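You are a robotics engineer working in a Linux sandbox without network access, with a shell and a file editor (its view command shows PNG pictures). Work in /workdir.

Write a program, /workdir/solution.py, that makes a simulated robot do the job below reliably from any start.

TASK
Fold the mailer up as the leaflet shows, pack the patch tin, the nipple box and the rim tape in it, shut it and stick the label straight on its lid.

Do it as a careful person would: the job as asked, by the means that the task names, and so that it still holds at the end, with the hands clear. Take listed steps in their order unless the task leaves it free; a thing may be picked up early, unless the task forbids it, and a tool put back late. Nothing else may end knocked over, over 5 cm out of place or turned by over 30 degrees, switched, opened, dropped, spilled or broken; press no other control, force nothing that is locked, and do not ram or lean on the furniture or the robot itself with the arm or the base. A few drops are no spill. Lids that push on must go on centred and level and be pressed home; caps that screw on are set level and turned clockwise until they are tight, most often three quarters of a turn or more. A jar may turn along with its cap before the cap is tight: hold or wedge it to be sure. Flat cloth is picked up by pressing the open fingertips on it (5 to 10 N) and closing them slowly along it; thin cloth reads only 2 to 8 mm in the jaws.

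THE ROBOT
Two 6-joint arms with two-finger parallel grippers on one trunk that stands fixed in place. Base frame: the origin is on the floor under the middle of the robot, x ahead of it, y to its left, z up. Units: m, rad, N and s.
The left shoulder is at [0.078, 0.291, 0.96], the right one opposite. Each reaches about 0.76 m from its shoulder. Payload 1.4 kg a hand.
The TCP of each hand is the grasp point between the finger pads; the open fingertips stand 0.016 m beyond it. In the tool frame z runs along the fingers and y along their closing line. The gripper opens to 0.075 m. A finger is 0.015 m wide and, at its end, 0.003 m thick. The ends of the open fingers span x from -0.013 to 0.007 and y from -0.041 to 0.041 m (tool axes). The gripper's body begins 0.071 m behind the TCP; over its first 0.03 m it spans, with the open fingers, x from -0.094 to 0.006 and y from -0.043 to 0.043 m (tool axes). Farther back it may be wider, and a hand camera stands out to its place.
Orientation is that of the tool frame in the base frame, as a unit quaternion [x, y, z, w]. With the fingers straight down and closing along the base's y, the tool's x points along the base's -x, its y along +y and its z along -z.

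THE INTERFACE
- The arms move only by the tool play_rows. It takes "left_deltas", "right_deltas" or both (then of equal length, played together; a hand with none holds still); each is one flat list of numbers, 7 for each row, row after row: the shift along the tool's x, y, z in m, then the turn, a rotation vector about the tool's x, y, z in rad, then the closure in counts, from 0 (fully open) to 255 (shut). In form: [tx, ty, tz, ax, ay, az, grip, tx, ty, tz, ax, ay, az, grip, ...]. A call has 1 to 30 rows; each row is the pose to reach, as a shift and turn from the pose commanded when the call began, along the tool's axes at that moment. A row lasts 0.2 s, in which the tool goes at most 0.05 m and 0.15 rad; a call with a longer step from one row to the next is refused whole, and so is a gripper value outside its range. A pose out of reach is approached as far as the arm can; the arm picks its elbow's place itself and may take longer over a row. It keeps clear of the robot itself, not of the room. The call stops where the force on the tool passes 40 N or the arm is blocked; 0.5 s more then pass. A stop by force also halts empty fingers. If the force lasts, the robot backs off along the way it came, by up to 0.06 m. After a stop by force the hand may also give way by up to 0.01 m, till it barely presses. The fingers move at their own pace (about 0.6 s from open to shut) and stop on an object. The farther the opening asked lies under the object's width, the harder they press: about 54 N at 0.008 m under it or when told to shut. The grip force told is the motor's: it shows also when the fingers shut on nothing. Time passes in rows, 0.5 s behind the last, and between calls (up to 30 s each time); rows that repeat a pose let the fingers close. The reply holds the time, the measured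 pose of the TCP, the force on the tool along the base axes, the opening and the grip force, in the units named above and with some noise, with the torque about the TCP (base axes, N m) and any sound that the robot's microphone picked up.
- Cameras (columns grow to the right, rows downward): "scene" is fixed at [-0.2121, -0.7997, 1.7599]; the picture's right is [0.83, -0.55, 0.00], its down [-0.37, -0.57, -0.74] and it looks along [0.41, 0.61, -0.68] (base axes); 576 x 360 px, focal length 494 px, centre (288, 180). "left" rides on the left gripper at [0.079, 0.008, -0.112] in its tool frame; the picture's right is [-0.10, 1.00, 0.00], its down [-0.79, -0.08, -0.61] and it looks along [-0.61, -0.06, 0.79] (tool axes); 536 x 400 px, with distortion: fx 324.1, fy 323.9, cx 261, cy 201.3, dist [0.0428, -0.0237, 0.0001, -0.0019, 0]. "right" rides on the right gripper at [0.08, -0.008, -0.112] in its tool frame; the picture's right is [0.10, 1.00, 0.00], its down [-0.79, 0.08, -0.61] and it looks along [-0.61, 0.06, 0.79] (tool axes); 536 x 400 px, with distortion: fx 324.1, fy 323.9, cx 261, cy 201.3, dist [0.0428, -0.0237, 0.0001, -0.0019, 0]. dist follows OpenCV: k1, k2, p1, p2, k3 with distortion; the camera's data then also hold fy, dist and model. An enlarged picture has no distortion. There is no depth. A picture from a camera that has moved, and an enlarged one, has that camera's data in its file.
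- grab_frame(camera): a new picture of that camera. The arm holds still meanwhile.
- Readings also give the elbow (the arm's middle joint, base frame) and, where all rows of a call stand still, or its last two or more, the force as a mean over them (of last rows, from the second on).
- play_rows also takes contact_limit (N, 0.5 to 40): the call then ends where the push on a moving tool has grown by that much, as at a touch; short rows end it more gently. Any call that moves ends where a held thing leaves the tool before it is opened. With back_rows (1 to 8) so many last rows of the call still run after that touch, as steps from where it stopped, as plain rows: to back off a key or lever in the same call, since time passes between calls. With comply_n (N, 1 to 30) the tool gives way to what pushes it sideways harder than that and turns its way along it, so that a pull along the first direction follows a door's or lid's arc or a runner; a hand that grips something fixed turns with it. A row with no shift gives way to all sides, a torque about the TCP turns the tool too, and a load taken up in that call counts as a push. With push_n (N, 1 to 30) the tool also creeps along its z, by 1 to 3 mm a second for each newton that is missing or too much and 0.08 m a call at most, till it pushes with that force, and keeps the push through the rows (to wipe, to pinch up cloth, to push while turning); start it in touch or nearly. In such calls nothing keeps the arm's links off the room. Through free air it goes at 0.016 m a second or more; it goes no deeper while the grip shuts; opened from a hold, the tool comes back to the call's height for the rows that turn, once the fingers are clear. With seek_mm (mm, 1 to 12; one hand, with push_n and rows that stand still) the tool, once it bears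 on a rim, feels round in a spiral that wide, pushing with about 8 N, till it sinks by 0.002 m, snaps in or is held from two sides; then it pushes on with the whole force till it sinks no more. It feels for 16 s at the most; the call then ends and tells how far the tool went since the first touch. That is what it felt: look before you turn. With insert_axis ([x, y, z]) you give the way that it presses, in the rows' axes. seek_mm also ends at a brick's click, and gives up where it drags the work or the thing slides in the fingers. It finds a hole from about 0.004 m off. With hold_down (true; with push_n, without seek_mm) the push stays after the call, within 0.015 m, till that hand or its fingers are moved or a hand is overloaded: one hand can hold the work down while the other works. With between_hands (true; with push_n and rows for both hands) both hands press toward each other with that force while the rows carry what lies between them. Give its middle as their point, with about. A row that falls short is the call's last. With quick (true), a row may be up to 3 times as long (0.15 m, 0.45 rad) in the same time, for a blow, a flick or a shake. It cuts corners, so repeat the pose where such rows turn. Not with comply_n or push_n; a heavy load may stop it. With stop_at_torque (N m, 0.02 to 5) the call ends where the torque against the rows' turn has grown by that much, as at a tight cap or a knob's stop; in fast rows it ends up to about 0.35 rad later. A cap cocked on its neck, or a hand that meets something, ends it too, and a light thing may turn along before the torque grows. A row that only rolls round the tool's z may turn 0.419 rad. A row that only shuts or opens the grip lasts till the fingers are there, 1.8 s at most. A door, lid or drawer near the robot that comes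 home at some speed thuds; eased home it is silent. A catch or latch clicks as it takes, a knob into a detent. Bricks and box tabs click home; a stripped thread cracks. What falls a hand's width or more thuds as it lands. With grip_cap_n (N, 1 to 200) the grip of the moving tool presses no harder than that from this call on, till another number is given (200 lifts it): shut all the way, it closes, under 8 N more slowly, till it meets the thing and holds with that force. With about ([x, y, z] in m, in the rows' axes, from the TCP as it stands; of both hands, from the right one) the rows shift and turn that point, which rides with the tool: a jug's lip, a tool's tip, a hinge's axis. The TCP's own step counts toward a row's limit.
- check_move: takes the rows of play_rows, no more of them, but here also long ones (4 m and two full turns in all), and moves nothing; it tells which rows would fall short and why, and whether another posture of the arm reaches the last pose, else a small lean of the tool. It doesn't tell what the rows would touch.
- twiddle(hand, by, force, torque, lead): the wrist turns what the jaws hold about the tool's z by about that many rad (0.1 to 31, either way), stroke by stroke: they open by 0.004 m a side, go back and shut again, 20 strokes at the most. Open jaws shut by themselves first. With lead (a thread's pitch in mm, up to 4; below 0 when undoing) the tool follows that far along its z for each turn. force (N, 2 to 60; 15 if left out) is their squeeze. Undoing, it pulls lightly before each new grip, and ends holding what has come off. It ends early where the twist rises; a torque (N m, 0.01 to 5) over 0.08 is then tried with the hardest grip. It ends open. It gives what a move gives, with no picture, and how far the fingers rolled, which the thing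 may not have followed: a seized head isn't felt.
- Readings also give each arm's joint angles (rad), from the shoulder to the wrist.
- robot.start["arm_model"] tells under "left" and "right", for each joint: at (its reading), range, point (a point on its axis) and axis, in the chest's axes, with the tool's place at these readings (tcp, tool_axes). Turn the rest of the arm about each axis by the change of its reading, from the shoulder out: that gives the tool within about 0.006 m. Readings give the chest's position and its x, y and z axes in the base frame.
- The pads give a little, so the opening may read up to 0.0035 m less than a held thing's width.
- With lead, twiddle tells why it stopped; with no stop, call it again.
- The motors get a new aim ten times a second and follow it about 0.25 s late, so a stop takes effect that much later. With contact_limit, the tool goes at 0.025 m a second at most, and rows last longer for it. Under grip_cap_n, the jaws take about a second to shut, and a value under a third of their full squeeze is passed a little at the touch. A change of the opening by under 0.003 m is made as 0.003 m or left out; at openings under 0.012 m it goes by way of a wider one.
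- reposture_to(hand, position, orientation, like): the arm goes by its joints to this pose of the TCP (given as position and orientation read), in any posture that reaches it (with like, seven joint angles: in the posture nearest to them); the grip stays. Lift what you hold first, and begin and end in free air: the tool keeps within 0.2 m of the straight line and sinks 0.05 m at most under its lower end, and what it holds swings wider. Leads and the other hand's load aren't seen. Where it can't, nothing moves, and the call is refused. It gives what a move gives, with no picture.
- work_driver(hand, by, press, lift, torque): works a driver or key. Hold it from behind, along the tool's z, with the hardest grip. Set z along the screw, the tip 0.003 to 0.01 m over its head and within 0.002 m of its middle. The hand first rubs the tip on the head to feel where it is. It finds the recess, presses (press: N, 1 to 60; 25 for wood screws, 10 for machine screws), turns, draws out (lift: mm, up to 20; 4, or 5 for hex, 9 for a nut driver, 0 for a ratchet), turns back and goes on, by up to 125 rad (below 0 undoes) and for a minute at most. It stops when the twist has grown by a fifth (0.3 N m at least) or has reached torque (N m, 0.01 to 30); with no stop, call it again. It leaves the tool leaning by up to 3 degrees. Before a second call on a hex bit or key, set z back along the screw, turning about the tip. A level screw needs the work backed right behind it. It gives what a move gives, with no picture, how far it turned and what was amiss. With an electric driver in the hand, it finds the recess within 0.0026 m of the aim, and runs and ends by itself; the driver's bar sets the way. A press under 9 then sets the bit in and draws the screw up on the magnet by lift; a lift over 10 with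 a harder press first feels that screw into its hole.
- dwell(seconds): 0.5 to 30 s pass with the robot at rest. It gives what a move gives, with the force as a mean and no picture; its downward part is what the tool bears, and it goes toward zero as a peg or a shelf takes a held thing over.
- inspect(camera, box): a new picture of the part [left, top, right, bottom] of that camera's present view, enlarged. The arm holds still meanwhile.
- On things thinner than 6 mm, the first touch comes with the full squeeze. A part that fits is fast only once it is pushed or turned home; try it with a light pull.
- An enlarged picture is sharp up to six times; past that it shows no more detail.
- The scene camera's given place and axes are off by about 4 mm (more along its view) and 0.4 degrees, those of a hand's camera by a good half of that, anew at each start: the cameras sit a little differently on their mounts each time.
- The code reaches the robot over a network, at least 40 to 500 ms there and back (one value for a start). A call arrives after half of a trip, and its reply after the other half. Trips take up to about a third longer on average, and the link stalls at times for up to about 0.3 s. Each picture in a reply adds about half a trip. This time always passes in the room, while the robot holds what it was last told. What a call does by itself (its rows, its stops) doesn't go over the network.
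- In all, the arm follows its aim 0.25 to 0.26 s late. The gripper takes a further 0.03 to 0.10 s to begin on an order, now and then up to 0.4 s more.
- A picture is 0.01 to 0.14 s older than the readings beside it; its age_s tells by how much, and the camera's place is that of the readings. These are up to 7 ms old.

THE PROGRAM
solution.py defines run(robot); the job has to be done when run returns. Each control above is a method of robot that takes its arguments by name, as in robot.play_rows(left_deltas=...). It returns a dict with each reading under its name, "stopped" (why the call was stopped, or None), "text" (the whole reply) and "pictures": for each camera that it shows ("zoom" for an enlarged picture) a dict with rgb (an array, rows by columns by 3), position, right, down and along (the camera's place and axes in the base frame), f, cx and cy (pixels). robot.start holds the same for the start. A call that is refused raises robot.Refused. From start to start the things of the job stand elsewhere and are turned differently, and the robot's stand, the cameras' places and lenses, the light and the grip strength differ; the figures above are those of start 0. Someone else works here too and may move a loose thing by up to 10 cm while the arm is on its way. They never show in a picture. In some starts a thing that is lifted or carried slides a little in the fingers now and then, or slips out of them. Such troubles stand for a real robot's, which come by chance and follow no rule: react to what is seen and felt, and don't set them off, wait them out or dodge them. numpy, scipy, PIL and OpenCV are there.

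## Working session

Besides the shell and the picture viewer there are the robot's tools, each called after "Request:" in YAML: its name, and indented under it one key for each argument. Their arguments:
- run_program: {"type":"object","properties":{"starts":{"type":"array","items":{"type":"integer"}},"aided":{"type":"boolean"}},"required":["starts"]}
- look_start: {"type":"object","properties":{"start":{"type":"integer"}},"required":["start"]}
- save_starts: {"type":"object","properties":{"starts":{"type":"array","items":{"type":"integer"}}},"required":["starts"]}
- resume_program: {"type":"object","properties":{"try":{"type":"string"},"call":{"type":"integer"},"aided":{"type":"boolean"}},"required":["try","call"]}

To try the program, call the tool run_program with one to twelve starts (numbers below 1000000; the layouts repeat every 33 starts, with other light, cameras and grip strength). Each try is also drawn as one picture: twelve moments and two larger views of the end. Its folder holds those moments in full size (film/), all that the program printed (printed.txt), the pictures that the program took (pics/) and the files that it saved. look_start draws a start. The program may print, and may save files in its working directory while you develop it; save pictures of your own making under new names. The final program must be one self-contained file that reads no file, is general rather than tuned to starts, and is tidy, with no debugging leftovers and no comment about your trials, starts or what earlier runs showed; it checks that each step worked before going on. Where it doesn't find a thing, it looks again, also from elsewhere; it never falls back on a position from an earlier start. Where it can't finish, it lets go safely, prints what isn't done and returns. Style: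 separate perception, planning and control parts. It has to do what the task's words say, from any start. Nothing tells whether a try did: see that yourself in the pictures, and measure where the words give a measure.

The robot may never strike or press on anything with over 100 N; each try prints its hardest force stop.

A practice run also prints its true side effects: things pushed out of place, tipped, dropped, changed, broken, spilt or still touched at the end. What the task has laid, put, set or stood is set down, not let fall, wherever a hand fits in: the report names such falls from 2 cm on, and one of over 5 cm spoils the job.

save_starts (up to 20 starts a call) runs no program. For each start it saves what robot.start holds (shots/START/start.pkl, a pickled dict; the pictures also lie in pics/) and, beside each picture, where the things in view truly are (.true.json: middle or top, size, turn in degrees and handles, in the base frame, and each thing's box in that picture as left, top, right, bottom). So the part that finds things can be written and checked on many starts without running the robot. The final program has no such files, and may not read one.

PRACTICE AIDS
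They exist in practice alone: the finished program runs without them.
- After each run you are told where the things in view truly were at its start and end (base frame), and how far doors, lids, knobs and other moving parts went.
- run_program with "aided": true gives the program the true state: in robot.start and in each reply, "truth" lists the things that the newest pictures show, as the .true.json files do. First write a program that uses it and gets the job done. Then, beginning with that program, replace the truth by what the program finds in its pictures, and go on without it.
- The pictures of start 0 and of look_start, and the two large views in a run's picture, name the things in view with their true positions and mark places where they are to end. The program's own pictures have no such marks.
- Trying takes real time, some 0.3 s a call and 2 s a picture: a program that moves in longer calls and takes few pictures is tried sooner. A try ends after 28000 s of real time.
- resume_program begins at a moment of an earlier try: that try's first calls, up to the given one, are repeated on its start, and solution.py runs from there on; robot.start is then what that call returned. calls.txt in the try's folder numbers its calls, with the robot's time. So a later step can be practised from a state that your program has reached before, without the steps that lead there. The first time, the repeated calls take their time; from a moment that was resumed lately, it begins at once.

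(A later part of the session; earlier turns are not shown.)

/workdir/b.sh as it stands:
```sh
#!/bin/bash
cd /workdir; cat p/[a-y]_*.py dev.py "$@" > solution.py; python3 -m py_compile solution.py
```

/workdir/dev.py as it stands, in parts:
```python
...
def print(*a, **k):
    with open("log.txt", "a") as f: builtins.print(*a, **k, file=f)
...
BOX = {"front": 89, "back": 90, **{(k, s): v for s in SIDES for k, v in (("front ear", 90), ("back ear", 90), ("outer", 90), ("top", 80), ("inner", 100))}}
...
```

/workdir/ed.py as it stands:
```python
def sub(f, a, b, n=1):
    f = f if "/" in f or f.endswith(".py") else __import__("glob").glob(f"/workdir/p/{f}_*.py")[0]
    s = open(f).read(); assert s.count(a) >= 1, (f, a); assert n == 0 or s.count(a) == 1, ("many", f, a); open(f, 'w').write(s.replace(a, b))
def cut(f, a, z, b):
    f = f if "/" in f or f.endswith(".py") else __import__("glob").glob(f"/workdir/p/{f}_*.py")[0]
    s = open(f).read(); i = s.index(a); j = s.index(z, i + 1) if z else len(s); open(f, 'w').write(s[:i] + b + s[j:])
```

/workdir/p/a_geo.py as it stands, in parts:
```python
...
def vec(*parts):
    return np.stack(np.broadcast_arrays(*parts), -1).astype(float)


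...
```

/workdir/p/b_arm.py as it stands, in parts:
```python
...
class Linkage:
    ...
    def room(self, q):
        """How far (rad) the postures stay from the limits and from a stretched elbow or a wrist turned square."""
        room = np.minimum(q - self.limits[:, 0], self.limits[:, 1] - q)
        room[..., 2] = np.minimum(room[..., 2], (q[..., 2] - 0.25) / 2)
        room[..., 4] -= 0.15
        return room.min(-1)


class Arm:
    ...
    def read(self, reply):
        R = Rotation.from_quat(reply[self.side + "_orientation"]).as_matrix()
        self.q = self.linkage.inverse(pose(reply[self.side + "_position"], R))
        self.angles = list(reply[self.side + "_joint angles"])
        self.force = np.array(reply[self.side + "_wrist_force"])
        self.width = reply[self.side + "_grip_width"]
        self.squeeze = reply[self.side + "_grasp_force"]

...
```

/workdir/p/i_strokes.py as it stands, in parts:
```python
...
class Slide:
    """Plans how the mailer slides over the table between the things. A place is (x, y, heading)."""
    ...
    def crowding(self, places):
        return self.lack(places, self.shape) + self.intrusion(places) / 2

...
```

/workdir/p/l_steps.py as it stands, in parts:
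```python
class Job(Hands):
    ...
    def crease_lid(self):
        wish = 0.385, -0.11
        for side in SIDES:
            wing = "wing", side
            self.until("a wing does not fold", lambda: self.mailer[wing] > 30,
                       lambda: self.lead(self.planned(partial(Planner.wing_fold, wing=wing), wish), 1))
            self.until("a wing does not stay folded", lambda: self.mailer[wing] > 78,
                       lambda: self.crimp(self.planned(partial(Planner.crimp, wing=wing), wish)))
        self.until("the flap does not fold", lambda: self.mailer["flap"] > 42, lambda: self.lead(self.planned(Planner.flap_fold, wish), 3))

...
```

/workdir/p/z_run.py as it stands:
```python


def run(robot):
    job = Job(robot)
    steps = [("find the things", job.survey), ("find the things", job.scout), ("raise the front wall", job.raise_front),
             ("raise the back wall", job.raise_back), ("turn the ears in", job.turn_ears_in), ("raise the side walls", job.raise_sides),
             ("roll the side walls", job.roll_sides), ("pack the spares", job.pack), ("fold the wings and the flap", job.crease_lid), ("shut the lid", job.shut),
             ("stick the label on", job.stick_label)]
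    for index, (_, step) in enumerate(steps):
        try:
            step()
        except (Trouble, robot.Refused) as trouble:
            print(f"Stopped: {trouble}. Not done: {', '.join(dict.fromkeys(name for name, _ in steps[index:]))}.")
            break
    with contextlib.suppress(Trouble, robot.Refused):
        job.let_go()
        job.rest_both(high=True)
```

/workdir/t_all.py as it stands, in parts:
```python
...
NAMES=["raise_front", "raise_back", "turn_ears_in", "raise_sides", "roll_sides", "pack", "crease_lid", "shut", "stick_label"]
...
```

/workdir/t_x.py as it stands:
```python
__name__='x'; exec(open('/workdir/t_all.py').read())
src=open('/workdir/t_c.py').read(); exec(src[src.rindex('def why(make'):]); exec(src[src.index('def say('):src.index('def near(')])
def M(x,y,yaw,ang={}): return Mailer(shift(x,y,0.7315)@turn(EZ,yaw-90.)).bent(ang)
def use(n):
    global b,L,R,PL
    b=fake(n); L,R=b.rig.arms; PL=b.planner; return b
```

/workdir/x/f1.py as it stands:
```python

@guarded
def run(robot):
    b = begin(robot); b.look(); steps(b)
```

```bash
cd /workdir && python3 - <<'E'
from ed import *
sub('l','''        wish = 0.385, -0.11
''','''        """The wrists only follow the flap well off the middle, so the mailer goes to the side where there is more room."""
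        wish = min(((0.39, -0.12), (0.39, 0.12)), key=lambda spot: Slide(self.mailer, self.space).crowding(vec(*spot, -90)))
''')
E
cat > t_end.py <<'E'
exec(open('t_x.py').read())
for n in map(int,sys.argv[1:]):
    b=use(n); b.mailer=M(0.38,-0.01,0,BOX); b.firm=dict(BOX)
    for k in b.spares: b.space.things.pop(k)
    try:
        for name in NAMES[6:]: getattr(b,name)()
    except Trouble as e: b.out.append('FAIL %s %s'%(name,e))
    print(n,' '.join(b.out[4:]),flush=True)
E
(python3 t_end.py 24 28 0 18 21 > /tmp/a.txt 2>&1 & python3 t_end.py 1 31 26 7 29 > /tmp/b.txt 2>&1; wait); cat /tmp/a.txt /tmp/b.txt
```

```text
24 >(390,120,0)L:17 [22s] flapR:18/7 tuckL:14 labelL:7/16 rubL:39
28 >(390,120,0)L:19 [22s] >(390,120,8)L:20 [25s] flapR:10/7 tuckL:15 labelL:6/16 rubL:39
0 >(390,120,8)!6L:18 [29s] flapR:10/7 tuckL:15 labelL:10/17 rubL:39
Traceback (most recent call last):
  File "/workdir/t_end.py", line 3, in <module>
    b=use(n); b.mailer=M(0.38,-0.01,0,BOX); b.firm=dict(BOX)
  File "<string>", line 6, in use
  File "<string>", line 45, in fake
  File "<string>", line 56, in true_label
IndexError: list index out of range
1 >(390,120,0)L:17 [22s] flapR:18/7 tuckL:14 labelL:7/16 rubL:39
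31 >(390,120,0)L:19 [22s] >(390,120,0)L:20 [23s] flapR:18/7 tuckL:14 labelL:7/16 rubL:39
26 >(390,120,8)L:18 [28s] flapR:10/7 tuckL:15 labelL:6/17 rubL:39
7 >(390,120,0)L:24 [24s] flapR:18/7 tuckL:14 labelL:8/16 rubL:39
29 >(390,120,0)L:17 [23s] flapR:19/7 tuckL:14 labelL:7/17 rubL:39
```

```bash
cd /workdir && ./b.sh x/f1.py && sed -n '/def roll_sides/,/def pack(/p;/def crease_lid/,/for side/p' p/l_steps.py && cat > fin.sh <<'E'
#!/bin/bash
cd /workdir; cat p/[a-y]_*.py p/z_run.py | grep -v '# dev$' > final.py; python3 -m py_compile final.py && cp final.py solution.py
E
chmod +x fin.sh; grep -n "tray_points\|stray" p/*.py dev.py
```

```text
    def roll_sides(self):
        def roll():
            """The inner wall lands on a front wall that leans in, and the ear of one that leans out keeps it from going home."""
            if not self.firm and (tried or not 88.5 < self.mailer["front"] < 92.5):
                self.lead(self.planned(Planner.square_front, (0.38, 0.02)), 1)
            tried.append(side)
            self.fold_side(side)

        for side in SIDES:
            self.rig.clicks, tried = 0, []
            self.until("a side wall does not click home", lambda: self.rig.clicks and self.mailer["outer", side] > 76, roll, 6)
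            self.firm |= finished(side)
            self.mailer = self.mailer.bent(self.firm)
        self.firm |= {"front": 89, "back": 90}
        self.mailer = self.mailer.bent(self.firm)

    def pack(self):
    def crease_lid(self):
        """The wrists only follow the flap well off the middle, so the mailer goes to the side where there is more room."""
        wish = min(((0.39, -0.12), (0.39, 0.12)), key=lambda spot: Slide(self.mailer, self.space).crowding(vec(*spot, -90)))
        for side in SIDES:
p/d_space.py:155:            stray = RANDOM.uniform(0.2, 1.6, (600, 1)) * (RANDOM.normal(size=(600, 6)) * [0.06, 0.06, 0.04, 0.25, 0.25, 0.25] + [0, 0, 0.08, 0, 0, 0])
p/d_space.py:157:            q = arm.solve(pose(middle[:, :3, 3] + stray[:, :3], rot(stray[:, 3:]) @ middle[:, :3, :3]))
```

Request:
run_program:
  starts: [90,67,64,33,89,114,41,43,44,47,54,65]
  aided: true

```text
start 90: the program ran to its end; ended at 1832 s after 1007 calls; force stops 0; side effects: none; picture: runs/097_start90/film.png
truly, at the start (base frame, m): mailer middle [0.406, 0.15, 0.731], turned -123.0 degrees; patch tin middle [0.34, -0.32, 0.742], turned 153.0 degrees; mailer inside top [0.409, 0.148, 0.733], turned -123.0 degrees; nipple box middle [0.375, -0.257, 0.742], turned 144.0 degrees; rim tape middle [0.416, -0.195, 0.742], turned 149.0 degrees; label middle [0.318, 0.492, 0.805], turned -83.0 degrees; mailer front wall middle [0.328, 0.2, 0.731], turned to 0.0 degrees (shut 90.0, open 0.0); mailer right inner wall middle [0.295, -0.021, 0.731], turned to 0.0 degrees (shut 90.0, open 0.0); mailer right front ear middle [0.269, 0.107, 0.731], turned to -0.0 degrees (shut 90.0, open 0.0); mailer left front ear middle [0.389, 0.292, 0.731], turned to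 -0.0 degrees (shut 90.0, open 0.0); mailer right outer wall middle [0.338, 0.045, 0.731], turned to -0.0 degrees (shut 90.0, open 0.0); mailer right wall top middle [0.316, 0.011, 0.731], turned to 0.0 degrees (shut 90.0, open 0.0); spares tray middle [0.377, -0.256, 0.736], turned 149.0 degrees; mailer left outer wall middle [0.474, 0.255, 0.731], turned to -0.0 degrees (shut 90.0, open 0.0); mailer back wall middle [0.484, 0.099, 0.731], turned to -0.0 degrees (shut 90.0, open 0.0); mailer right back ear middle [0.423, 0.008, 0.731], turned to 0.0 degrees (shut 90.0, open 0.0)
truly, at the end (base frame, m): mailer middle [0.379, 0.128, 0.731], turned -89.0 degrees; label middle [0.377, 0.114, 0.804], turned -89.0 degrees; mailer left wall top middle [0.377, 0.214, 0.805], turned to 80.6 degrees (shut 90.0, open 0.0); mailer left outer wall middle [0.377, 0.217, 0.768], turned to 89.7 degrees (shut 90.0, open 0.0); mailer left lid wing middle [0.379, 0.205, 0.775], turned to 90.3 degrees (shut 90.0, open 0.0); mailer left inner wall middle [0.377, 0.21, 0.77], turned to 98.8 degrees (shut 90.0, open 0.0); mailer left front ear middle [0.346, 0.213, 0.767], turned to 89.5 degrees (shut 90.0, open 0.0); mailer lid middle [0.379, 0.128, 0.802], turned to 91.4 degrees (shut 90.0, open 0.0); mailer right wall top middle [0.381, 0.043, 0.805], turned to 83.1 degrees (shut 90.0, open 0.0); spares tray middle [0.377, -0.256, 0.736], turned 149.0 degrees; label feeder middle [0.355, 0.497, 0.767], turned -83.0 degrees; mailer right outer wall middle [0.381, 0.04, 0.768], turned to 89.7 degrees (shut 90.0, open 0.0); mailer back wall middle [0.435, 0.13, 0.768], turned to 91.0 degrees (shut 90.0, open 0.0); mailer tuck flap middle [0.325, 0.127, 0.767], turned to 88.3 degrees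 (shut 90.0, open 0.0); mailer front wall middle [0.322, 0.127, 0.768], turned to 89.3 degrees (shut 90.0, open 0.0); mailer right lid wing middle [0.383, 0.051, 0.775], turned to 89.2 degrees (shut 90.0, open 0.0)
truly, parts that move: mailer front wall turns from 90 (shut) to 0 (open) degrees: 0 at the start, 0 to 157.3 on the way, 89.3 at the end; mailer right inner wall turns from 90 (shut) to 0 (open) degrees: 0 at the start, -7.2 to 103.5 on the way, 96.3 at the end; mailer right front ear turns from 90 (shut) to 0 (open) degrees: -0 at the start, -65.6 to 142.4 on the way, 89.5 at the end; mailer left front ear turns from 90 (shut) to 0 (open) degrees: -0 at the start, -65.6 to 144.9 on the way, 89.5 at the end; mailer right outer wall turns from 90 (shut) to 0 (open) degrees: -0 at the start, -0.4 to 93.7 on the way, 89.7 at the end; mailer right wall top turns from 90 (shut) to 0 (open) degrees: 0 at the start, 0 to 99.5 on the way, 83.1 at the end; mailer left outer wall turns from 90 (shut) to 0 (open) degrees: -0 at the start, -0.4 to 94.1 on the way, 89.7 at the end; mailer back wall turns from 90 (shut) to 0 (open) degrees: -0 at the start, -0 to 145.8 on the way, 91 at the end
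raise_front raise_back turn_ears_in raise_sides roll_sides pack crease_lid shut stick_label DONE
real 3148 s, cpu 303 s

start 67: the program ran to its end; ended at 2292 s after 1127 calls; force stops 0; side effects: none; picture: runs/097_start67/film.png
truly, at the start (base frame, m): mailer middle [0.398, 0.161, 0.731], turned -109.0 degrees; patch tin middle [0.415, -0.182, 0.742], turned -10.0 degrees; mailer inside top [0.402, 0.16, 0.733], turned -109.0 degrees; nipple box middle [0.399, -0.252, 0.742], turned -19.0 degrees; rim tape middle [0.377, -0.323, 0.742], turned -14.0 degrees; label middle [0.426, 0.468, 0.805], turned -68.0 degrees; mailer front wall middle [0.31, 0.192, 0.731], turned to 0.0 degrees (shut 90.0, open 0.0); mailer right front ear middle [0.275, 0.088, 0.731], turned to -0.0 degrees (shut 90.0, open 0.0); mailer left front ear middle [0.348, 0.296, 0.731], turned to -0.0 degrees (shut 90.0, open 0.0); mailer right outer wall middle [0.357, 0.043, 0.731], turned to -0.0 degrees (shut 90.0, open 0.0); mailer left outer wall middle [0.439, 0.28, 0.731], turned to -0.0 degrees (shut 90.0, open 0.0); mailer back wall middle [0.486, 0.131, 0.731], turned to -0.0 degrees (shut 90.0, open 0.0); mailer right inner wall middle [0.331, -0.031, 0.731], turned to 0.0 degrees (shut 90.0, open 0.0); mailer right wall top middle [0.344, 0.006, 0.731], turned to 0.0 degrees (shut 90.0, open 0.0); mailer left wall top middle [0.452, 0.317, 0.731], turned to 0.0 degrees (shut 90.0, open 0.0); mailer right back ear middle [0.448, 0.027, 0.731], turned to 0.0 degrees (shut 90.0, open 0.0)
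truly, at the end (base frame, m): mailer middle [0.38, 0.122, 0.731], turned -90.0 degrees; label middle [0.379, 0.108, 0.804], turned -89.0 degrees; mailer left front ear middle [0.299, 0.214, 0.766], turned to -73.1 degrees (shut 90.0, open 0.0); mailer left wall top middle [0.38, 0.208, 0.805], turned to 83.4 degrees (shut 90.0, open 0.0); mailer right wall top middle [0.381, 0.037, 0.805], turned to 83.1 degrees (shut 90.0, open 0.0); spares tray middle [0.4, -0.254, 0.736], turned -16.0 degrees; mailer left outer wall middle [0.38, 0.211, 0.768], turned to 89.7 degrees (shut 90.0, open 0.0); mailer left lid wing middle [0.382, 0.199, 0.775], turned to 91.6 degrees (shut 90.0, open 0.0); mailer left inner wall middle [0.38, 0.204, 0.769], turned to 96.0 degrees (shut 90.0, open 0.0); mailer right outer wall middle [0.381, 0.034, 0.768], turned to 89.7 degrees (shut 90.0, open 0.0); mailer right lid wing middle [0.383, 0.045, 0.775], turned to 89.2 degrees (shut 90.0, open 0.0); mailer right inner wall middle [0.381, 0.041, 0.769], turned to 96.3 degrees (shut 90.0, open 0.0); mailer front wall middle [0.323, 0.122, 0.768], turned to 89.3 degrees (shut 90.0, open 0.0); mailer tuck flap middle [0.326, 0.122, 0.767], turned to 88.4 degrees (shut 90.0, open 0.0); mailer lid middle [0.381, 0.122, 0.802], turned to 91.3 degrees (shut 90.0, open 0.0); mailer back wall middle [0.436, 0.123, 0.768], turned to 91.0 degrees (shut 90.0, open 0.0)
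truly, parts that move: mailer front wall turns from 90 (shut) to 0 (open) degrees: 0 at the start, 0 to 156.6 on the way, 89.3 at the end; mailer right front ear turns from 90 (shut) to 0 (open) degrees: -0 at the start, -58.9 to 144.6 on the way, 89.5 at the end; mailer left front ear turns from 90 (shut) to 0 (open) degrees: -0 at the start, -122.7 to -0 on the way, -73.1 at the end; mailer right outer wall turns from 90 (shut) to 0 (open) degrees: -0 at the start, -0 to 94.1 on the way, 89.7 at the end; mailer left outer wall turns from 90 (shut) to 0 (open) degrees: -0 at the start, -0 to 95.5 on the way, 89.7 at the end; mailer back wall turns from 90 (shut) to 0 (open) degrees: -0 at the start, -0.7 to 146.2 on the way, 91 at the end; mailer right inner wall turns from 90 (shut) to 0 (open) degrees: 0 at the start, -0.3 to 102.2 on the way, 96.3 at the end; mailer right wall top turns from 90 (shut) to 0 (open) degrees: 0 at the start, -0.2 to 97.9 on the way, 83.1 at the end
raise_front raise_back turn_ears_in raise_sides roll_sides pack crease_lid shut stick_label DONE
real 3766 s, cpu 498 s

start 64: the program ran to its end; ended at 1429 s after 901 calls; force stops 0; side effects: none; picture: runs/097_start64/film.png
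truly, at the start (base frame, m): mailer middle [0.331, 0.108, 0.731], turned -39.0 degrees; patch tin middle [0.353, -0.318, 0.742], turned 140.0 degrees; mailer inside top [0.333, 0.111, 0.733], turned -39.0 degrees; nipple box middle [0.402, -0.265, 0.742], turned 131.0 degrees; rim tape middle [0.456, -0.214, 0.742], turned 136.0 degrees; label middle [0.332, 0.449, 0.805], turned -94.0 degrees; spares tray middle [0.405, -0.265, 0.736], turned 136.0 degrees; mailer right front ear middle [0.358, -0.033, 0.731], turned to -0.0 degrees (shut 90.0, open 0.0); mailer left outer wall middle [0.234, 0.187, 0.731], turned to -0.0 degrees (shut 90.0, open 0.0); mailer back wall middle [0.39, 0.18, 0.731], turned to -0.0 degrees (shut 90.0, open 0.0); mailer front wall middle [0.272, 0.037, 0.731], turned to 0.0 degrees (shut 90.0, open 0.0); mailer left back ear middle [0.304, 0.249, 0.731], turned to 0.0 degrees (shut 90.0, open 0.0); mailer left front ear middle [0.188, 0.107, 0.731], turned to -0.0 degrees (shut 90.0, open 0.0); mailer right inner wall middle [0.489, -0.021, 0.731], turned to 0.0 degrees (shut 90.0, open 0.0); mailer left wall top middle [0.204, 0.213, 0.731], turned to 0.0 degrees (shut 90.0, open 0.0); mailer right wall top middle [0.458, 0.004, 0.731], turned to 0.0 degrees (shut 90.0, open 0.0)
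truly, at the end (base frame, m): mailer middle [0.388, 0.124, 0.731], turned -89.0 degrees; label middle [0.387, 0.11, 0.804], turned -90.0 degrees; mailer left wall top middle [0.387, 0.209, 0.805], turned to 84.6 degrees (shut 90.0, open 0.0); mailer right wall top middle [0.389, 0.039, 0.805], turned to 80.2 degrees (shut 90.0, open 0.0); spares tray middle [0.405, -0.265, 0.736], turned 136.0 degrees; mailer right front ear middle [0.357, 0.038, 0.767], turned to 89.5 degrees (shut 90.0, open 0.0); mailer left lid wing middle [0.389, 0.201, 0.775], turned to 89.2 degrees (shut 90.0, open 0.0); mailer left outer wall middle [0.387, 0.212, 0.768], turned to 89.6 degrees (shut 90.0, open 0.0); mailer left inner wall middle [0.387, 0.205, 0.769], turned to 94.8 degrees (shut 90.0, open 0.0); mailer right outer wall middle [0.389, 0.035, 0.768], turned to 89.7 degrees (shut 90.0, open 0.0); mailer right inner wall middle [0.389, 0.042, 0.77], turned to 99.2 degrees (shut 90.0, open 0.0); mailer right lid wing middle [0.391, 0.047, 0.775], turned to 90.2 degrees (shut 90.0, open 0.0); label feeder middle [0.369, 0.447, 0.767], turned -94.0 degrees; mailer lid middle [0.388, 0.124, 0.802], turned to 91.4 degrees (shut 90.0, open 0.0); mailer front wall middle [0.331, 0.123, 0.768], turned to 89.3 degrees (shut 90.0, open 0.0); mailer tuck flap middle [0.334, 0.123, 0.767], turned to 88.3 degrees (shut 90.0, open 0.0)
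truly, parts that move: mailer right front ear turns from 90 (shut) to 0 (open) degrees: -0 at the start, -22.1 to 142.7 on the way, 89.5 at the end; mailer left outer wall turns from 90 (shut) to 0 (open) degrees: -0 at the start, -2.1 to 93.2 on the way, 89.6 at the end; mailer back wall turns from 90 (shut) to 0 (open) degrees: -0 at the start, -0 to 146.1 on the way, 91 at the end; mailer front wall turns from 90 (shut) to 0 (open) degrees: 0 at the start, 0 to 146 on the way, 89.3 at the end; mailer left back ear turns from 90 (shut) to 0 (open) degrees: 0 at the start, -21.3 to 145.3 on the way, 89.5 at the end; mailer left front ear turns from 90 (shut) to 0 (open) degrees: -0 at the start, -22.1 to 144.5 on the way, 89.5 at the end; mailer right inner wall turns from 90 (shut) to 0 (open) degrees: 0 at the start, -9.1 to 105.8 on the way, 99.2 at the end; mailer left wall top turns from 90 (shut) to 0 (open) degrees: 0 at the start, -0.9 to 99.4 on the way, 84.6 at the end
raise_front raise_back turn_ears_in raise_sides roll_sides pack crease_lid shut stick_label DONE
real 2681 s, cpu 217 s

start 33: the program ran to its end; ended at 2061 s after 1039 calls; force stops 1, the hardest at 40 N; side effects: post tray was pushed out of place; picture: runs/097_start33/film.png
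truly, at the start (base frame, m): mailer middle [0.38, 0.17, 0.731], turned -66.0 degrees; patch tin middle [0.483, -0.129, 0.742], turned -5.0 degrees; mailer inside top [0.383, 0.172, 0.733], turned -66.0 degrees; nipple box middle [0.474, -0.2, 0.742], turned -14.0 degrees; rim tape middle [0.458, -0.272, 0.742], turned -9.0 degrees; label middle [0.353, 0.492, 0.805], turned -124.0 degrees; mailer left outer wall middle [0.329, 0.285, 0.731], turned to -0.0 degrees (shut 90.0, open 0.0); mailer left front ear middle [0.251, 0.234, 0.731], turned to -0.0 degrees (shut 90.0, open 0.0); mailer front wall middle [0.295, 0.133, 0.731], turned to 0.0 degrees (shut 90.0, open 0.0); mailer left wall top middle [0.313, 0.321, 0.731], turned to 0.0 degrees (shut 90.0, open 0.0); mailer left back ear middle [0.419, 0.308, 0.731], turned to 0.0 degrees (shut 90.0, open 0.0); mailer left inner wall middle [0.298, 0.357, 0.731], turned to 0.0 degrees (shut 90.0, open 0.0); mailer back wall middle [0.465, 0.208, 0.731], turned to -0.0 degrees (shut 90.0, open 0.0); mailer right front ear middle [0.34, 0.033, 0.731], turned to -0.0 degrees (shut 90.0, open 0.0); mailer right outer wall middle [0.43, 0.056, 0.731], turned to -0.0 degrees (shut 90.0, open 0.0); label feeder middle [0.384, 0.471, 0.767], turned -124.0 degrees
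truly, at the end (base frame, m): mailer middle [0.376, 0.167, 0.731], turned -88.0 degrees; label middle [0.378, 0.151, 0.804], turned -89.0 degrees; mailer left wall top middle [0.373, 0.252, 0.805], turned to 83.1 degrees (shut 90.0, open 0.0); mailer left outer wall middle [0.373, 0.255, 0.768], turned to 89.7 degrees (shut 90.0, open 0.0); mailer left lid wing middle [0.375, 0.243, 0.775], turned to 91.3 degrees (shut 90.0, open 0.0); mailer left inner wall middle [0.373, 0.248, 0.769], turned to 96.3 degrees (shut 90.0, open 0.0); mailer left front ear middle [0.342, 0.251, 0.767], turned to 89.5 degrees (shut 90.0, open 0.0); label feeder middle [0.385, 0.471, 0.767], turned -125.0 degrees; mailer lid middle [0.376, 0.167, 0.802], turned to 91.4 degrees (shut 90.0, open 0.0); mailer back wall middle [0.431, 0.169, 0.768], turned to 91.0 degrees (shut 90.0, open 0.0); mailer right wall top middle [0.378, 0.082, 0.805], turned to 83.8 degrees (shut 90.0, open 0.0); mailer tuck flap middle [0.322, 0.165, 0.767], turned to 88.3 degrees (shut 90.0, open 0.0); mailer front wall middle [0.319, 0.165, 0.768], turned to 89.3 degrees (shut 90.0, open 0.0); mailer right front ear middle [0.346, 0.081, 0.767], turned to 89.5 degrees (shut 90.0, open 0.0); mailer right outer wall middle [0.378, 0.078, 0.768], turned to 89.7 degrees (shut 90.0, open 0.0); mailer right inner wall middle [0.378, 0.086, 0.769], turned to 95.6 degrees (shut 90.0, open 0.0)
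truly, parts that move: mailer left outer wall turns from 90 (shut) to 0 (open) degrees: -0 at the start, -1 to 93.2 on the way, 89.7 at the end; mailer left front ear turns from 90 (shut) to 0 (open) degrees: -0 at the start, -37.1 to 139.6 on the way, 89.5 at the end; mailer front wall turns from 90 (shut) to 0 (open) degrees: 0 at the start, 0 to 150.6 on the way, 89.3 at the end; mailer left wall top turns from 90 (shut) to 0 (open) degrees: 0 at the start, -0.1 to 99.7 on the way, 83.1 at the end; mailer left back ear turns from 90 (shut) to 0 (open) degrees: 0 at the start, -6.5 to 149.2 on the way, 89.5 at the end; mailer left inner wall turns from 90 (shut) to 0 (open) degrees: 0 at the start, -1.6 to 100.8 on the way, 96.3 at the end; mailer back wall turns from 90 (shut) to 0 (open) degrees: -0 at the start, -0.1 to 146.1 on the way, 91 at the end; mailer right front ear turns from 90 (shut) to 0 (open) degrees: -0 at the start, -37.1 to 141.4 on the way, 89.5 at the end
raise_front raise_back turn_ears_in raise_sides roll_sides pack crease_lid shut stick_label DONE
real 3385 s, cpu 304 s

start 89: the program ran to its end; ended at 1482 s after 953 calls; force stops 0; side effects: none; picture: runs/097_start89/film.png
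truly, at the start (base frame, m): mailer middle [0.489, -0.052, 0.731], turned -136.0 degrees; patch tin middle [0.436, -0.384, 0.742], turned 79.0 degrees; mailer inside top [0.491, -0.055, 0.733], turned -136.0 degrees; nipple box middle [0.506, -0.402, 0.742], turned 70.0 degrees; rim tape middle [0.576, -0.425, 0.742], turned 75.0 degrees; label middle [0.48, 0.232, 0.805], turned -82.0 degrees; mailer right front ear middle [0.346, -0.062, 0.731], turned to -0.0 degrees (shut 90.0, open 0.0); mailer front wall middle [0.425, 0.015, 0.731], turned to 0.0 degrees (shut 90.0, open 0.0); mailer right outer wall middle [0.398, -0.139, 0.731], turned to -0.0 degrees (shut 90.0, open 0.0); mailer right wall top middle [0.369, -0.166, 0.731], turned to 0.0 degrees (shut 90.0, open 0.0); mailer left front ear middle [0.505, 0.09, 0.731], turned to -0.0 degrees (shut 90.0, open 0.0); mailer right inner wall middle [0.341, -0.193, 0.731], turned to 0.0 degrees (shut 90.0, open 0.0); label feeder middle [0.516, 0.237, 0.767], turned -82.0 degrees; mailer left outer wall middle [0.579, 0.034, 0.731], turned to -0.0 degrees (shut 90.0, open 0.0); mailer right back ear middle [0.472, -0.195, 0.731], turned to 0.0 degrees (shut 90.0, open 0.0); mailer back wall middle [0.553, -0.12, 0.731], turned to -0.0 degrees (shut 90.0, open 0.0)
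truly, at the end (base frame, m): mailer middle [0.394, -0.113, 0.731], turned -90.0 degrees; label middle [0.393, -0.124, 0.804], turned -90.0 degrees; mailer right wall top middle [0.395, -0.198, 0.805], turned to 82.8 degrees (shut 90.0, open 0.0); mailer right front ear middle [0.363, -0.198, 0.767], turned to 89.5 degrees (shut 90.0, open 0.0); mailer right outer wall middle [0.395, -0.202, 0.768], turned to 89.7 degrees (shut 90.0, open 0.0); mailer right lid wing middle [0.396, -0.19, 0.775], turned to 89.2 degrees (shut 90.0, open 0.0); mailer right inner wall middle [0.395, -0.194, 0.769], turned to 96.6 degrees (shut 90.0, open 0.0); mailer left wall top middle [0.394, -0.028, 0.805], turned to 83.0 degrees (shut 90.0, open 0.0); mailer lid middle [0.395, -0.113, 0.802], turned to 91.4 degrees (shut 90.0, open 0.0); mailer left front ear middle [0.362, -0.028, 0.767], turned to 89.5 degrees (shut 90.0, open 0.0); mailer left outer wall middle [0.394, -0.025, 0.768], turned to 89.7 degrees (shut 90.0, open 0.0); label feeder middle [0.516, 0.237, 0.767], turned -82.0 degrees; mailer front wall middle [0.337, -0.113, 0.768], turned to 89.3 degrees (shut 90.0, open 0.0); mailer left lid wing middle [0.396, -0.036, 0.775], turned to 89.9 degrees (shut 90.0, open 0.0); mailer left inner wall middle [0.394, -0.032, 0.769], turned to 96.4 degrees (shut 90.0, open 0.0); mailer tuck flap middle [0.34, -0.113, 0.767], turned to 88.3 degrees (shut 90.0, open 0.0)
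truly, parts that move: mailer right front ear turns from 90 (shut) to 0 (open) degrees: -0 at the start, -55.7 to 142.5 on the way, 89.5 at the end; mailer front wall turns from 90 (shut) to 0 (open) degrees: 0 at the start, 0 to 154.2 on the way, 89.3 at the end; mailer right outer wall turns from 90 (shut) to 0 (open) degrees: -0 at the start, -0 to 94.7 on the way, 89.7 at the end; mailer right wall top turns from 90 (shut) to 0 (open) degrees: 0 at the start, -0.1 to 99 on the way, 82.8 at the end; mailer left front ear turns from 90 (shut) to 0 (open) degrees: -0 at the start, -55.7 to 142.8 on the way, 89.5 at the end; mailer right inner wall turns from 90 (shut) to 0 (open) degrees: 0 at the start, -5 to 100.3 on the way, 96.6 at the end; mailer left outer wall turns from 90 (shut) to 0 (open) degrees: -0 at the start, -0 to 93.2 on the way, 89.7 at the end; mailer right back ear turns from 90 (shut) to 0 (open) degrees: 0 at the start, -21.3 to 139.6 on the way, 89.5 at the end
raise_front raise_back turn_ears_in raise_sides roll_sides pack crease_lid shut stick_label DONE
real 2765 s, cpu 239 s

start 114: the program ran to its end; ended at 1562 s after 873 calls; force stops 0; side effects: none; picture: runs/097_start114/film.png
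truly, at the start (base frame, m): mailer middle [0.409, -0.049, 0.731], turned -115.0 degrees; patch tin middle [0.408, -0.476, 0.742], turned -153.0 degrees; mailer inside top [0.413, -0.051, 0.733], turned -115.0 degrees; nipple box middle [0.379, -0.41, 0.742], turned -162.0 degrees; rim tape middle [0.354, -0.34, 0.742], turned -157.0 degrees; label middle [0.332, 0.328, 0.805], turned -93.0 degrees; blue nipple driver middle [0.412, 0.49, 0.796], turned -90.0 degrees; label feeder middle [0.369, 0.326, 0.767], turned -93.0 degrees; driver holder middle [0.41, 0.49, 0.753], turned -90.0 degrees; mailer right inner wall middle [0.323, -0.234, 0.731], turned to 0.0 degrees (shut 90.0, open 0.0); spares tray middle [0.38, -0.407, 0.736], turned -157.0 degrees; mailer right wall top middle [0.339, -0.199, 0.731], turned to 0.0 degrees (shut 90.0, open 0.0); mailer right back ear middle [0.446, -0.188, 0.731], turned to 0.0 degrees (shut 90.0, open 0.0); mailer right outer wall middle [0.356, -0.163, 0.731], turned to -0.0 degrees (shut 90.0, open 0.0); plug rack middle [0.285, 0.53, 0.741], turned -90.0 degrees; mailer right lid wing middle [0.532, -0.222, 0.731], turned to 0.0 degrees (shut 90.0, open 0.0)
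truly, at the end (base frame, m): mailer middle [0.389, -0.118, 0.731], turned -100.0 degrees; label middle [0.388, -0.134, 0.804], turned -98.0 degrees; mailer right wall top middle [0.374, -0.202, 0.805], turned to 81.4 degrees (shut 90.0, open 0.0); mailer right outer wall middle [0.373, -0.205, 0.768], turned to 89.7 degrees (shut 90.0, open 0.0); mailer right lid wing middle [0.377, -0.194, 0.775], turned to 90.8 degrees (shut 90.0, open 0.0); mailer right inner wall middle [0.375, -0.198, 0.77], turned to 98.0 degrees (shut 90.0, open 0.0); spares tray middle [0.379, -0.411, 0.736], turned -157.0 degrees; mailer lid middle [0.389, -0.118, 0.802], turned to 91.4 degrees (shut 90.0, open 0.0); mailer back wall middle [0.444, -0.128, 0.768], turned to 91.0 degrees (shut 90.0, open 0.0); mailer left wall top middle [0.404, -0.034, 0.805], turned to 84.2 degrees (shut 90.0, open 0.0); mailer tuck flap middle [0.336, -0.109, 0.767], turned to 88.3 degrees (shut 90.0, open 0.0); mailer front wall middle [0.333, -0.108, 0.768], turned to 89.3 degrees (shut 90.0, open 0.0); label feeder middle [0.37, 0.326, 0.767], turned -93.0 degrees; mailer left outer wall middle [0.404, -0.031, 0.768], turned to 89.7 degrees (shut 90.0, open 0.0); mailer left inner wall middle [0.403, -0.038, 0.769], turned to 95.2 degrees (shut 90.0, open 0.0); blue nipple driver middle [0.412, 0.49, 0.796], turned -90.0 degrees
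truly, parts that move: mailer right inner wall turns from 90 (shut) to 0 (open) degrees: 0 at the start, -1.4 to 108.6 on the way, 98 at the end; mailer right wall top turns from 90 (shut) to 0 (open) degrees: 0 at the start, -1.4 to 99.4 on the way, 81.4 at the end; mailer right back ear turns from 90 (shut) to 0 (open) degrees: 0 at the start, -8.2 to 143.2 on the way, 89.5 at the end; mailer right outer wall turns from 90 (shut) to 0 (open) degrees: -0 at the start, -1.2 to 93.6 on the way, 89.7 at the end; mailer right lid wing turns from 90 (shut) to 0 (open) degrees: 0 at the start, -0.4 to 157.1 on the way, 90.8 at the end; mailer right front ear turns from 90 (shut) to 0 (open) degrees: -0 at the start, -26.9 to 143.5 on the way, 89.5 at the end; mailer left inner wall turns from 90 (shut) to 0 (open) degrees: 0 at the start, -0.1 to 98.8 on the way, 95.2 at the end; mailer front wall turns from 90 (shut) to 0 (open) degrees: 0 at the start, 0 to 153.9 on the way, 89.3 at the end
raise_front raise_back turn_ears_in raise_sides roll_sides pack crease_lid shut stick_label DONE
real 2777 s, cpu 206 s

start 41: the program ran to its end; ended at 1843 s after 921 calls; force stops 1, the hardest at 65 N; side effects: none; picture: runs/097_start41/film.png
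truly, at the start (base frame, m): mailer middle [0.453, 0.05, 0.731], turned -59.0 degrees; patch tin middle [0.491, -0.254, 0.742], turned 45.0 degrees; mailer inside top [0.456, 0.053, 0.733], turned -59.0 degrees; nipple box middle [0.54, -0.307, 0.742], turned 36.0 degrees; rim tape middle [0.586, -0.365, 0.742], turned 41.0 degrees; label middle [0.488, 0.431, 0.805], turned -74.0 degrees; rim plug middle [0.367, 0.576, 0.752], turned -90.0 degrees; rim plug middle [0.403, 0.576, 0.752], turned -90.0 degrees; rim plug middle [0.367, 0.612, 0.752], turned -90.0 degrees; blue nipple driver middle [0.512, 0.59, 0.796], turned -90.0 degrees; rim plug middle [0.403, 0.612, 0.752], turned -90.0 degrees; rim plug middle [0.367, 0.648, 0.752], turned -90.0 degrees; plug rack middle [0.385, 0.63, 0.741], turned -90.0 degrees; rim plug middle [0.403, 0.648, 0.752], turned -90.0 degrees; label feeder middle [0.524, 0.441, 0.767], turned -74.0 degrees; rim plug middle [0.367, 0.684, 0.752], turned -90.0 degrees
truly, at the end (base frame, m): mailer middle [0.378, -0.14, 0.731], turned -94.0 degrees; label middle [0.377, -0.153, 0.804], turned -95.0 degrees; mailer left wall top middle [0.384, -0.055, 0.805], turned to 81.0 degrees (shut 90.0, open 0.0); mailer right wall top middle [0.372, -0.225, 0.805], turned to 84.0 degrees (shut 90.0, open 0.0); mailer right front ear middle [0.34, -0.222, 0.767], turned to 89.5 degrees (shut 90.0, open 0.0); mailer left front ear middle [0.352, -0.053, 0.767], turned to 89.5 degrees (shut 90.0, open 0.0); mailer left outer wall middle [0.384, -0.052, 0.768], turned to 89.7 degrees (shut 90.0, open 0.0); mailer left inner wall middle [0.384, -0.059, 0.77], turned to 98.4 degrees (shut 90.0, open 0.0); mailer left lid wing middle [0.385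, -0.064, 0.775], turned to 91.9 degrees (shut 90.0, open 0.0); mailer right outer wall middle [0.371, -0.228, 0.768], turned to 89.7 degrees (shut 90.0, open 0.0); mailer right inner wall middle [0.372, -0.221, 0.769], turned to 95.4 degrees (shut 90.0, open 0.0); mailer right lid wing middle [0.374, -0.216, 0.775], turned to 91.9 degrees (shut 90.0, open 0.0); mailer front wall middle [0.321, -0.136, 0.768], turned to 89.3 degrees (shut 90.0, open 0.0); mailer tuck flap middle [0.324, -0.136, 0.767], turned to 88.3 degrees (shut 90.0, open 0.0); mailer lid middle [0.378, -0.14, 0.802], turned to 91.4 degrees (shut 90.0, open 0.0); mailer back wall middle [0.433, -0.144, 0.768], turned to 91.0 degrees (shut 90.0, open 0.0)
truly, parts that move: mailer left inner wall turns from 90 (shut) to 0 (open) degrees: 0 at the start, -7.6 to 109.8 on the way, 98.4 at the end; mailer left wall top turns from 90 (shut) to 0 (open) degrees: 0 at the start, -0.1 to 99.3 on the way, 81 at the end; mailer left outer wall turns from 90 (shut) to 0 (open) degrees: -0 at the start, -0 to 93 on the way, 89.7 at the end; mailer left front ear turns from 90 (shut) to 0 (open) degrees: -0 at the start, -50.2 to 146.7 on the way, 89.5 at the end; mailer left back ear turns from 90 (shut) to 0 (open) degrees: 0 at the start, -19.8 to 142.2 on the way, 89.5 at the end; mailer front wall turns from 90 (shut) to 0 (open) degrees: 0 at the start, 0 to 152.7 on the way, 89.3 at the end; mailer back wall turns from 90 (shut) to 0 (open) degrees: -0 at the start, -0.1 to 144.7 on the way, 91 at the end; mailer left lid wing turns from 90 (shut) to 0 (open) degrees: 0 at the start, 0 to 158.3 on the way, 91.9 at the end
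raise_front raise_back turn_ears_in raise_sides roll_sides pack crease_lid shut stick_label DONE
real 3136 s, cpu 220 s

start 43: the program ran to its end; ended at 1829 s after 1061 calls; force stops 0; side effects: none; picture: runs/097_start43/film.png
truly, at the start (base frame, m): mailer middle [0.32, 0.044, 0.731], turned -99.0 degrees; patch tin middle [0.244, -0.429, 0.742], turned 174.0 degrees; mailer inside top [0.324, 0.043, 0.733], turned -99.0 degrees; nipple box middle [0.254, -0.357, 0.742], turned 165.0 degrees; rim tape middle [0.271, -0.285, 0.742], turned 170.0 degrees; label middle [0.299, 0.397, 0.805], turned -107.0 degrees; mailer front wall middle [0.228, 0.058, 0.731], turned to 0.0 degrees (shut 90.0, open 0.0); mailer right front ear middle [0.213, -0.051, 0.731], turned to -0.0 degrees (shut 90.0, open 0.0); mailer right outer wall middle [0.301, -0.08, 0.731], turned to -0.0 degrees (shut 90.0, open 0.0); mailer left front ear middle [0.245, 0.166, 0.731], turned to -0.0 degrees (shut 90.0, open 0.0); mailer back wall middle [0.412, 0.03, 0.731], turned to -0.0 degrees (shut 90.0, open 0.0); mailer right inner wall middle [0.289, -0.158, 0.731], turned to 0.0 degrees (shut 90.0, open 0.0); mailer left outer wall middle [0.338, 0.168, 0.731], turned to -0.0 degrees (shut 90.0, open 0.0); mailer right wall top middle [0.295, -0.119, 0.731], turned to 0.0 degrees (shut 90.0, open 0.0); mailer right back ear middle [0.394, -0.079, 0.731], turned to 0.0 degrees (shut 90.0, open 0.0); mailer left back ear middle [0.427, 0.139, 0.731], turned to 0.0 degrees (shut 90.0, open 0.0)
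truly, at the end (base frame, m): mailer middle [0.433, -0.063, 0.731], turned -90.0 degrees; label middle [0.432, -0.08, 0.804], turned -91.0 degrees; mailer right wall top middle [0.434, -0.149, 0.805], turned to 80.6 degrees (shut 90.0, open 0.0); mailer left wall top middle [0.433, 0.022, 0.805], turned to 81.3 degrees (shut 90.0, open 0.0); mailer left front ear middle [0.402, 0.022, 0.767], turned to 89.5 degrees (shut 90.0, open 0.0); mailer right front ear middle [0.402, -0.149, 0.767], turned to 89.5 degrees (shut 90.0, open 0.0); mailer right lid wing middle [0.436, -0.14, 0.775], turned to 91.2 degrees (shut 90.0, open 0.0); mailer right outer wall middle [0.434, -0.152, 0.768], turned to 89.7 degrees (shut 90.0, open 0.0); mailer right inner wall middle [0.434, -0.145, 0.77], turned to 98.7 degrees (shut 90.0, open 0.0); mailer left outer wall middle [0.433, 0.025, 0.768], turned to 89.7 degrees (shut 90.0, open 0.0); mailer left lid wing middle [0.435, 0.012, 0.775], turned to 92.3 degrees (shut 90.0, open 0.0); mailer left inner wall middle [0.433, 0.018, 0.77], turned to 98.1 degrees (shut 90.0, open 0.0); mailer lid middle [0.434, -0.063, 0.802], turned to 91.4 degrees (shut 90.0, open 0.0); mailer front wall middle [0.377, -0.064, 0.768], turned to 89.3 degrees (shut 90.0, open 0.0); mailer tuck flap middle [0.38, -0.064, 0.767], turned to 88.3 degrees (shut 90.0, open 0.0); spares tray middle [0.257, -0.356, 0.736], turned 170.0 degrees
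truly, parts that move: mailer front wall turns from 90 (shut) to 0 (open) degrees: 0 at the start, 0 to 146.1 on the way, 89.3 at the end; mailer right front ear turns from 90 (shut) to 0 (open) degrees: -0 at the start, -9.3 to 141.5 on the way, 89.5 at the end; mailer right outer wall turns from 90 (shut) to 0 (open) degrees: -0 at the start, -7.1 to 92.1 on the way, 89.7 at the end; mailer left front ear turns from 90 (shut) to 0 (open) degrees: -0 at the start, -22.3 to 143.5 on the way, 89.5 at the end; mailer back wall turns from 90 (shut) to 0 (open) degrees: -0 at the start, -0.4 to 146.2 on the way, 91 at the end; mailer right inner wall turns from 90 (shut) to 0 (open) degrees: 0 at the start, -2.8 to 110.4 on the way, 98.7 at the end; mailer left outer wall turns from 90 (shut) to 0 (open) degrees: -0 at the start, -0 to 94.6 on the way, 89.7 at the end; mailer right wall top turns from 90 (shut) to 0 (open) degrees: 0 at the start, -3.1 to 96.4 on the way, 80.6 at the end
raise_front raise_back turn_ears_in raise_sides roll_sides pack crease_lid shut stick_label DONE
real 3119 s, cpu 257 s

start 44: the program ran to its end; ended at 1648 s after 955 calls; force stops 0; side effects: none; picture: runs/097_start44/film.png
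truly, at the start (base frame, m): mailer middle [0.316, -0.03, 0.731], turned -92.0 degrees; patch tin middle [0.542, -0.379, 0.742], turned -169.0 degrees; mailer inside top [0.32, -0.03, 0.733], turned -92.0 degrees; nipple box middle [0.532, -0.308, 0.742], turned -178.0 degrees; rim tape middle [0.527, -0.234, 0.742], turned -173.0 degrees; label middle [0.319, 0.328, 0.805], turned -96.0 degrees; mailer left outer wall middle [0.32, 0.095, 0.731], turned to -0.0 degrees (shut 90.0, open 0.0); mailer left wall top middle [0.321, 0.134, 0.731], turned to 0.0 degrees (shut 90.0, open 0.0); mailer left back ear middle [0.411, 0.077, 0.731], turned to 0.0 degrees (shut 90.0, open 0.0); mailer left front ear middle [0.228, 0.083, 0.731], turned to -0.0 degrees (shut 90.0, open 0.0); mailer left inner wall middle [0.322, 0.174, 0.731], turned to 0.0 degrees (shut 90.0, open 0.0); mailer back wall middle [0.409, -0.033, 0.731], turned to -0.0 degrees (shut 90.0, open 0.0); mailer front wall middle [0.223, -0.027, 0.731], turned to 0.0 degrees (shut 90.0, open 0.0); mailer left lid wing middle [0.503, 0.068, 0.731], turned to 0.0 degrees (shut 90.0, open 0.0); mailer lid middle [0.5, -0.036, 0.731], turned to -0.0 degrees (shut 90.0, open 0.0); mailer right outer wall middle [0.311, -0.155, 0.731], turned to -0.0 degrees (shut 90.0, open 0.0)
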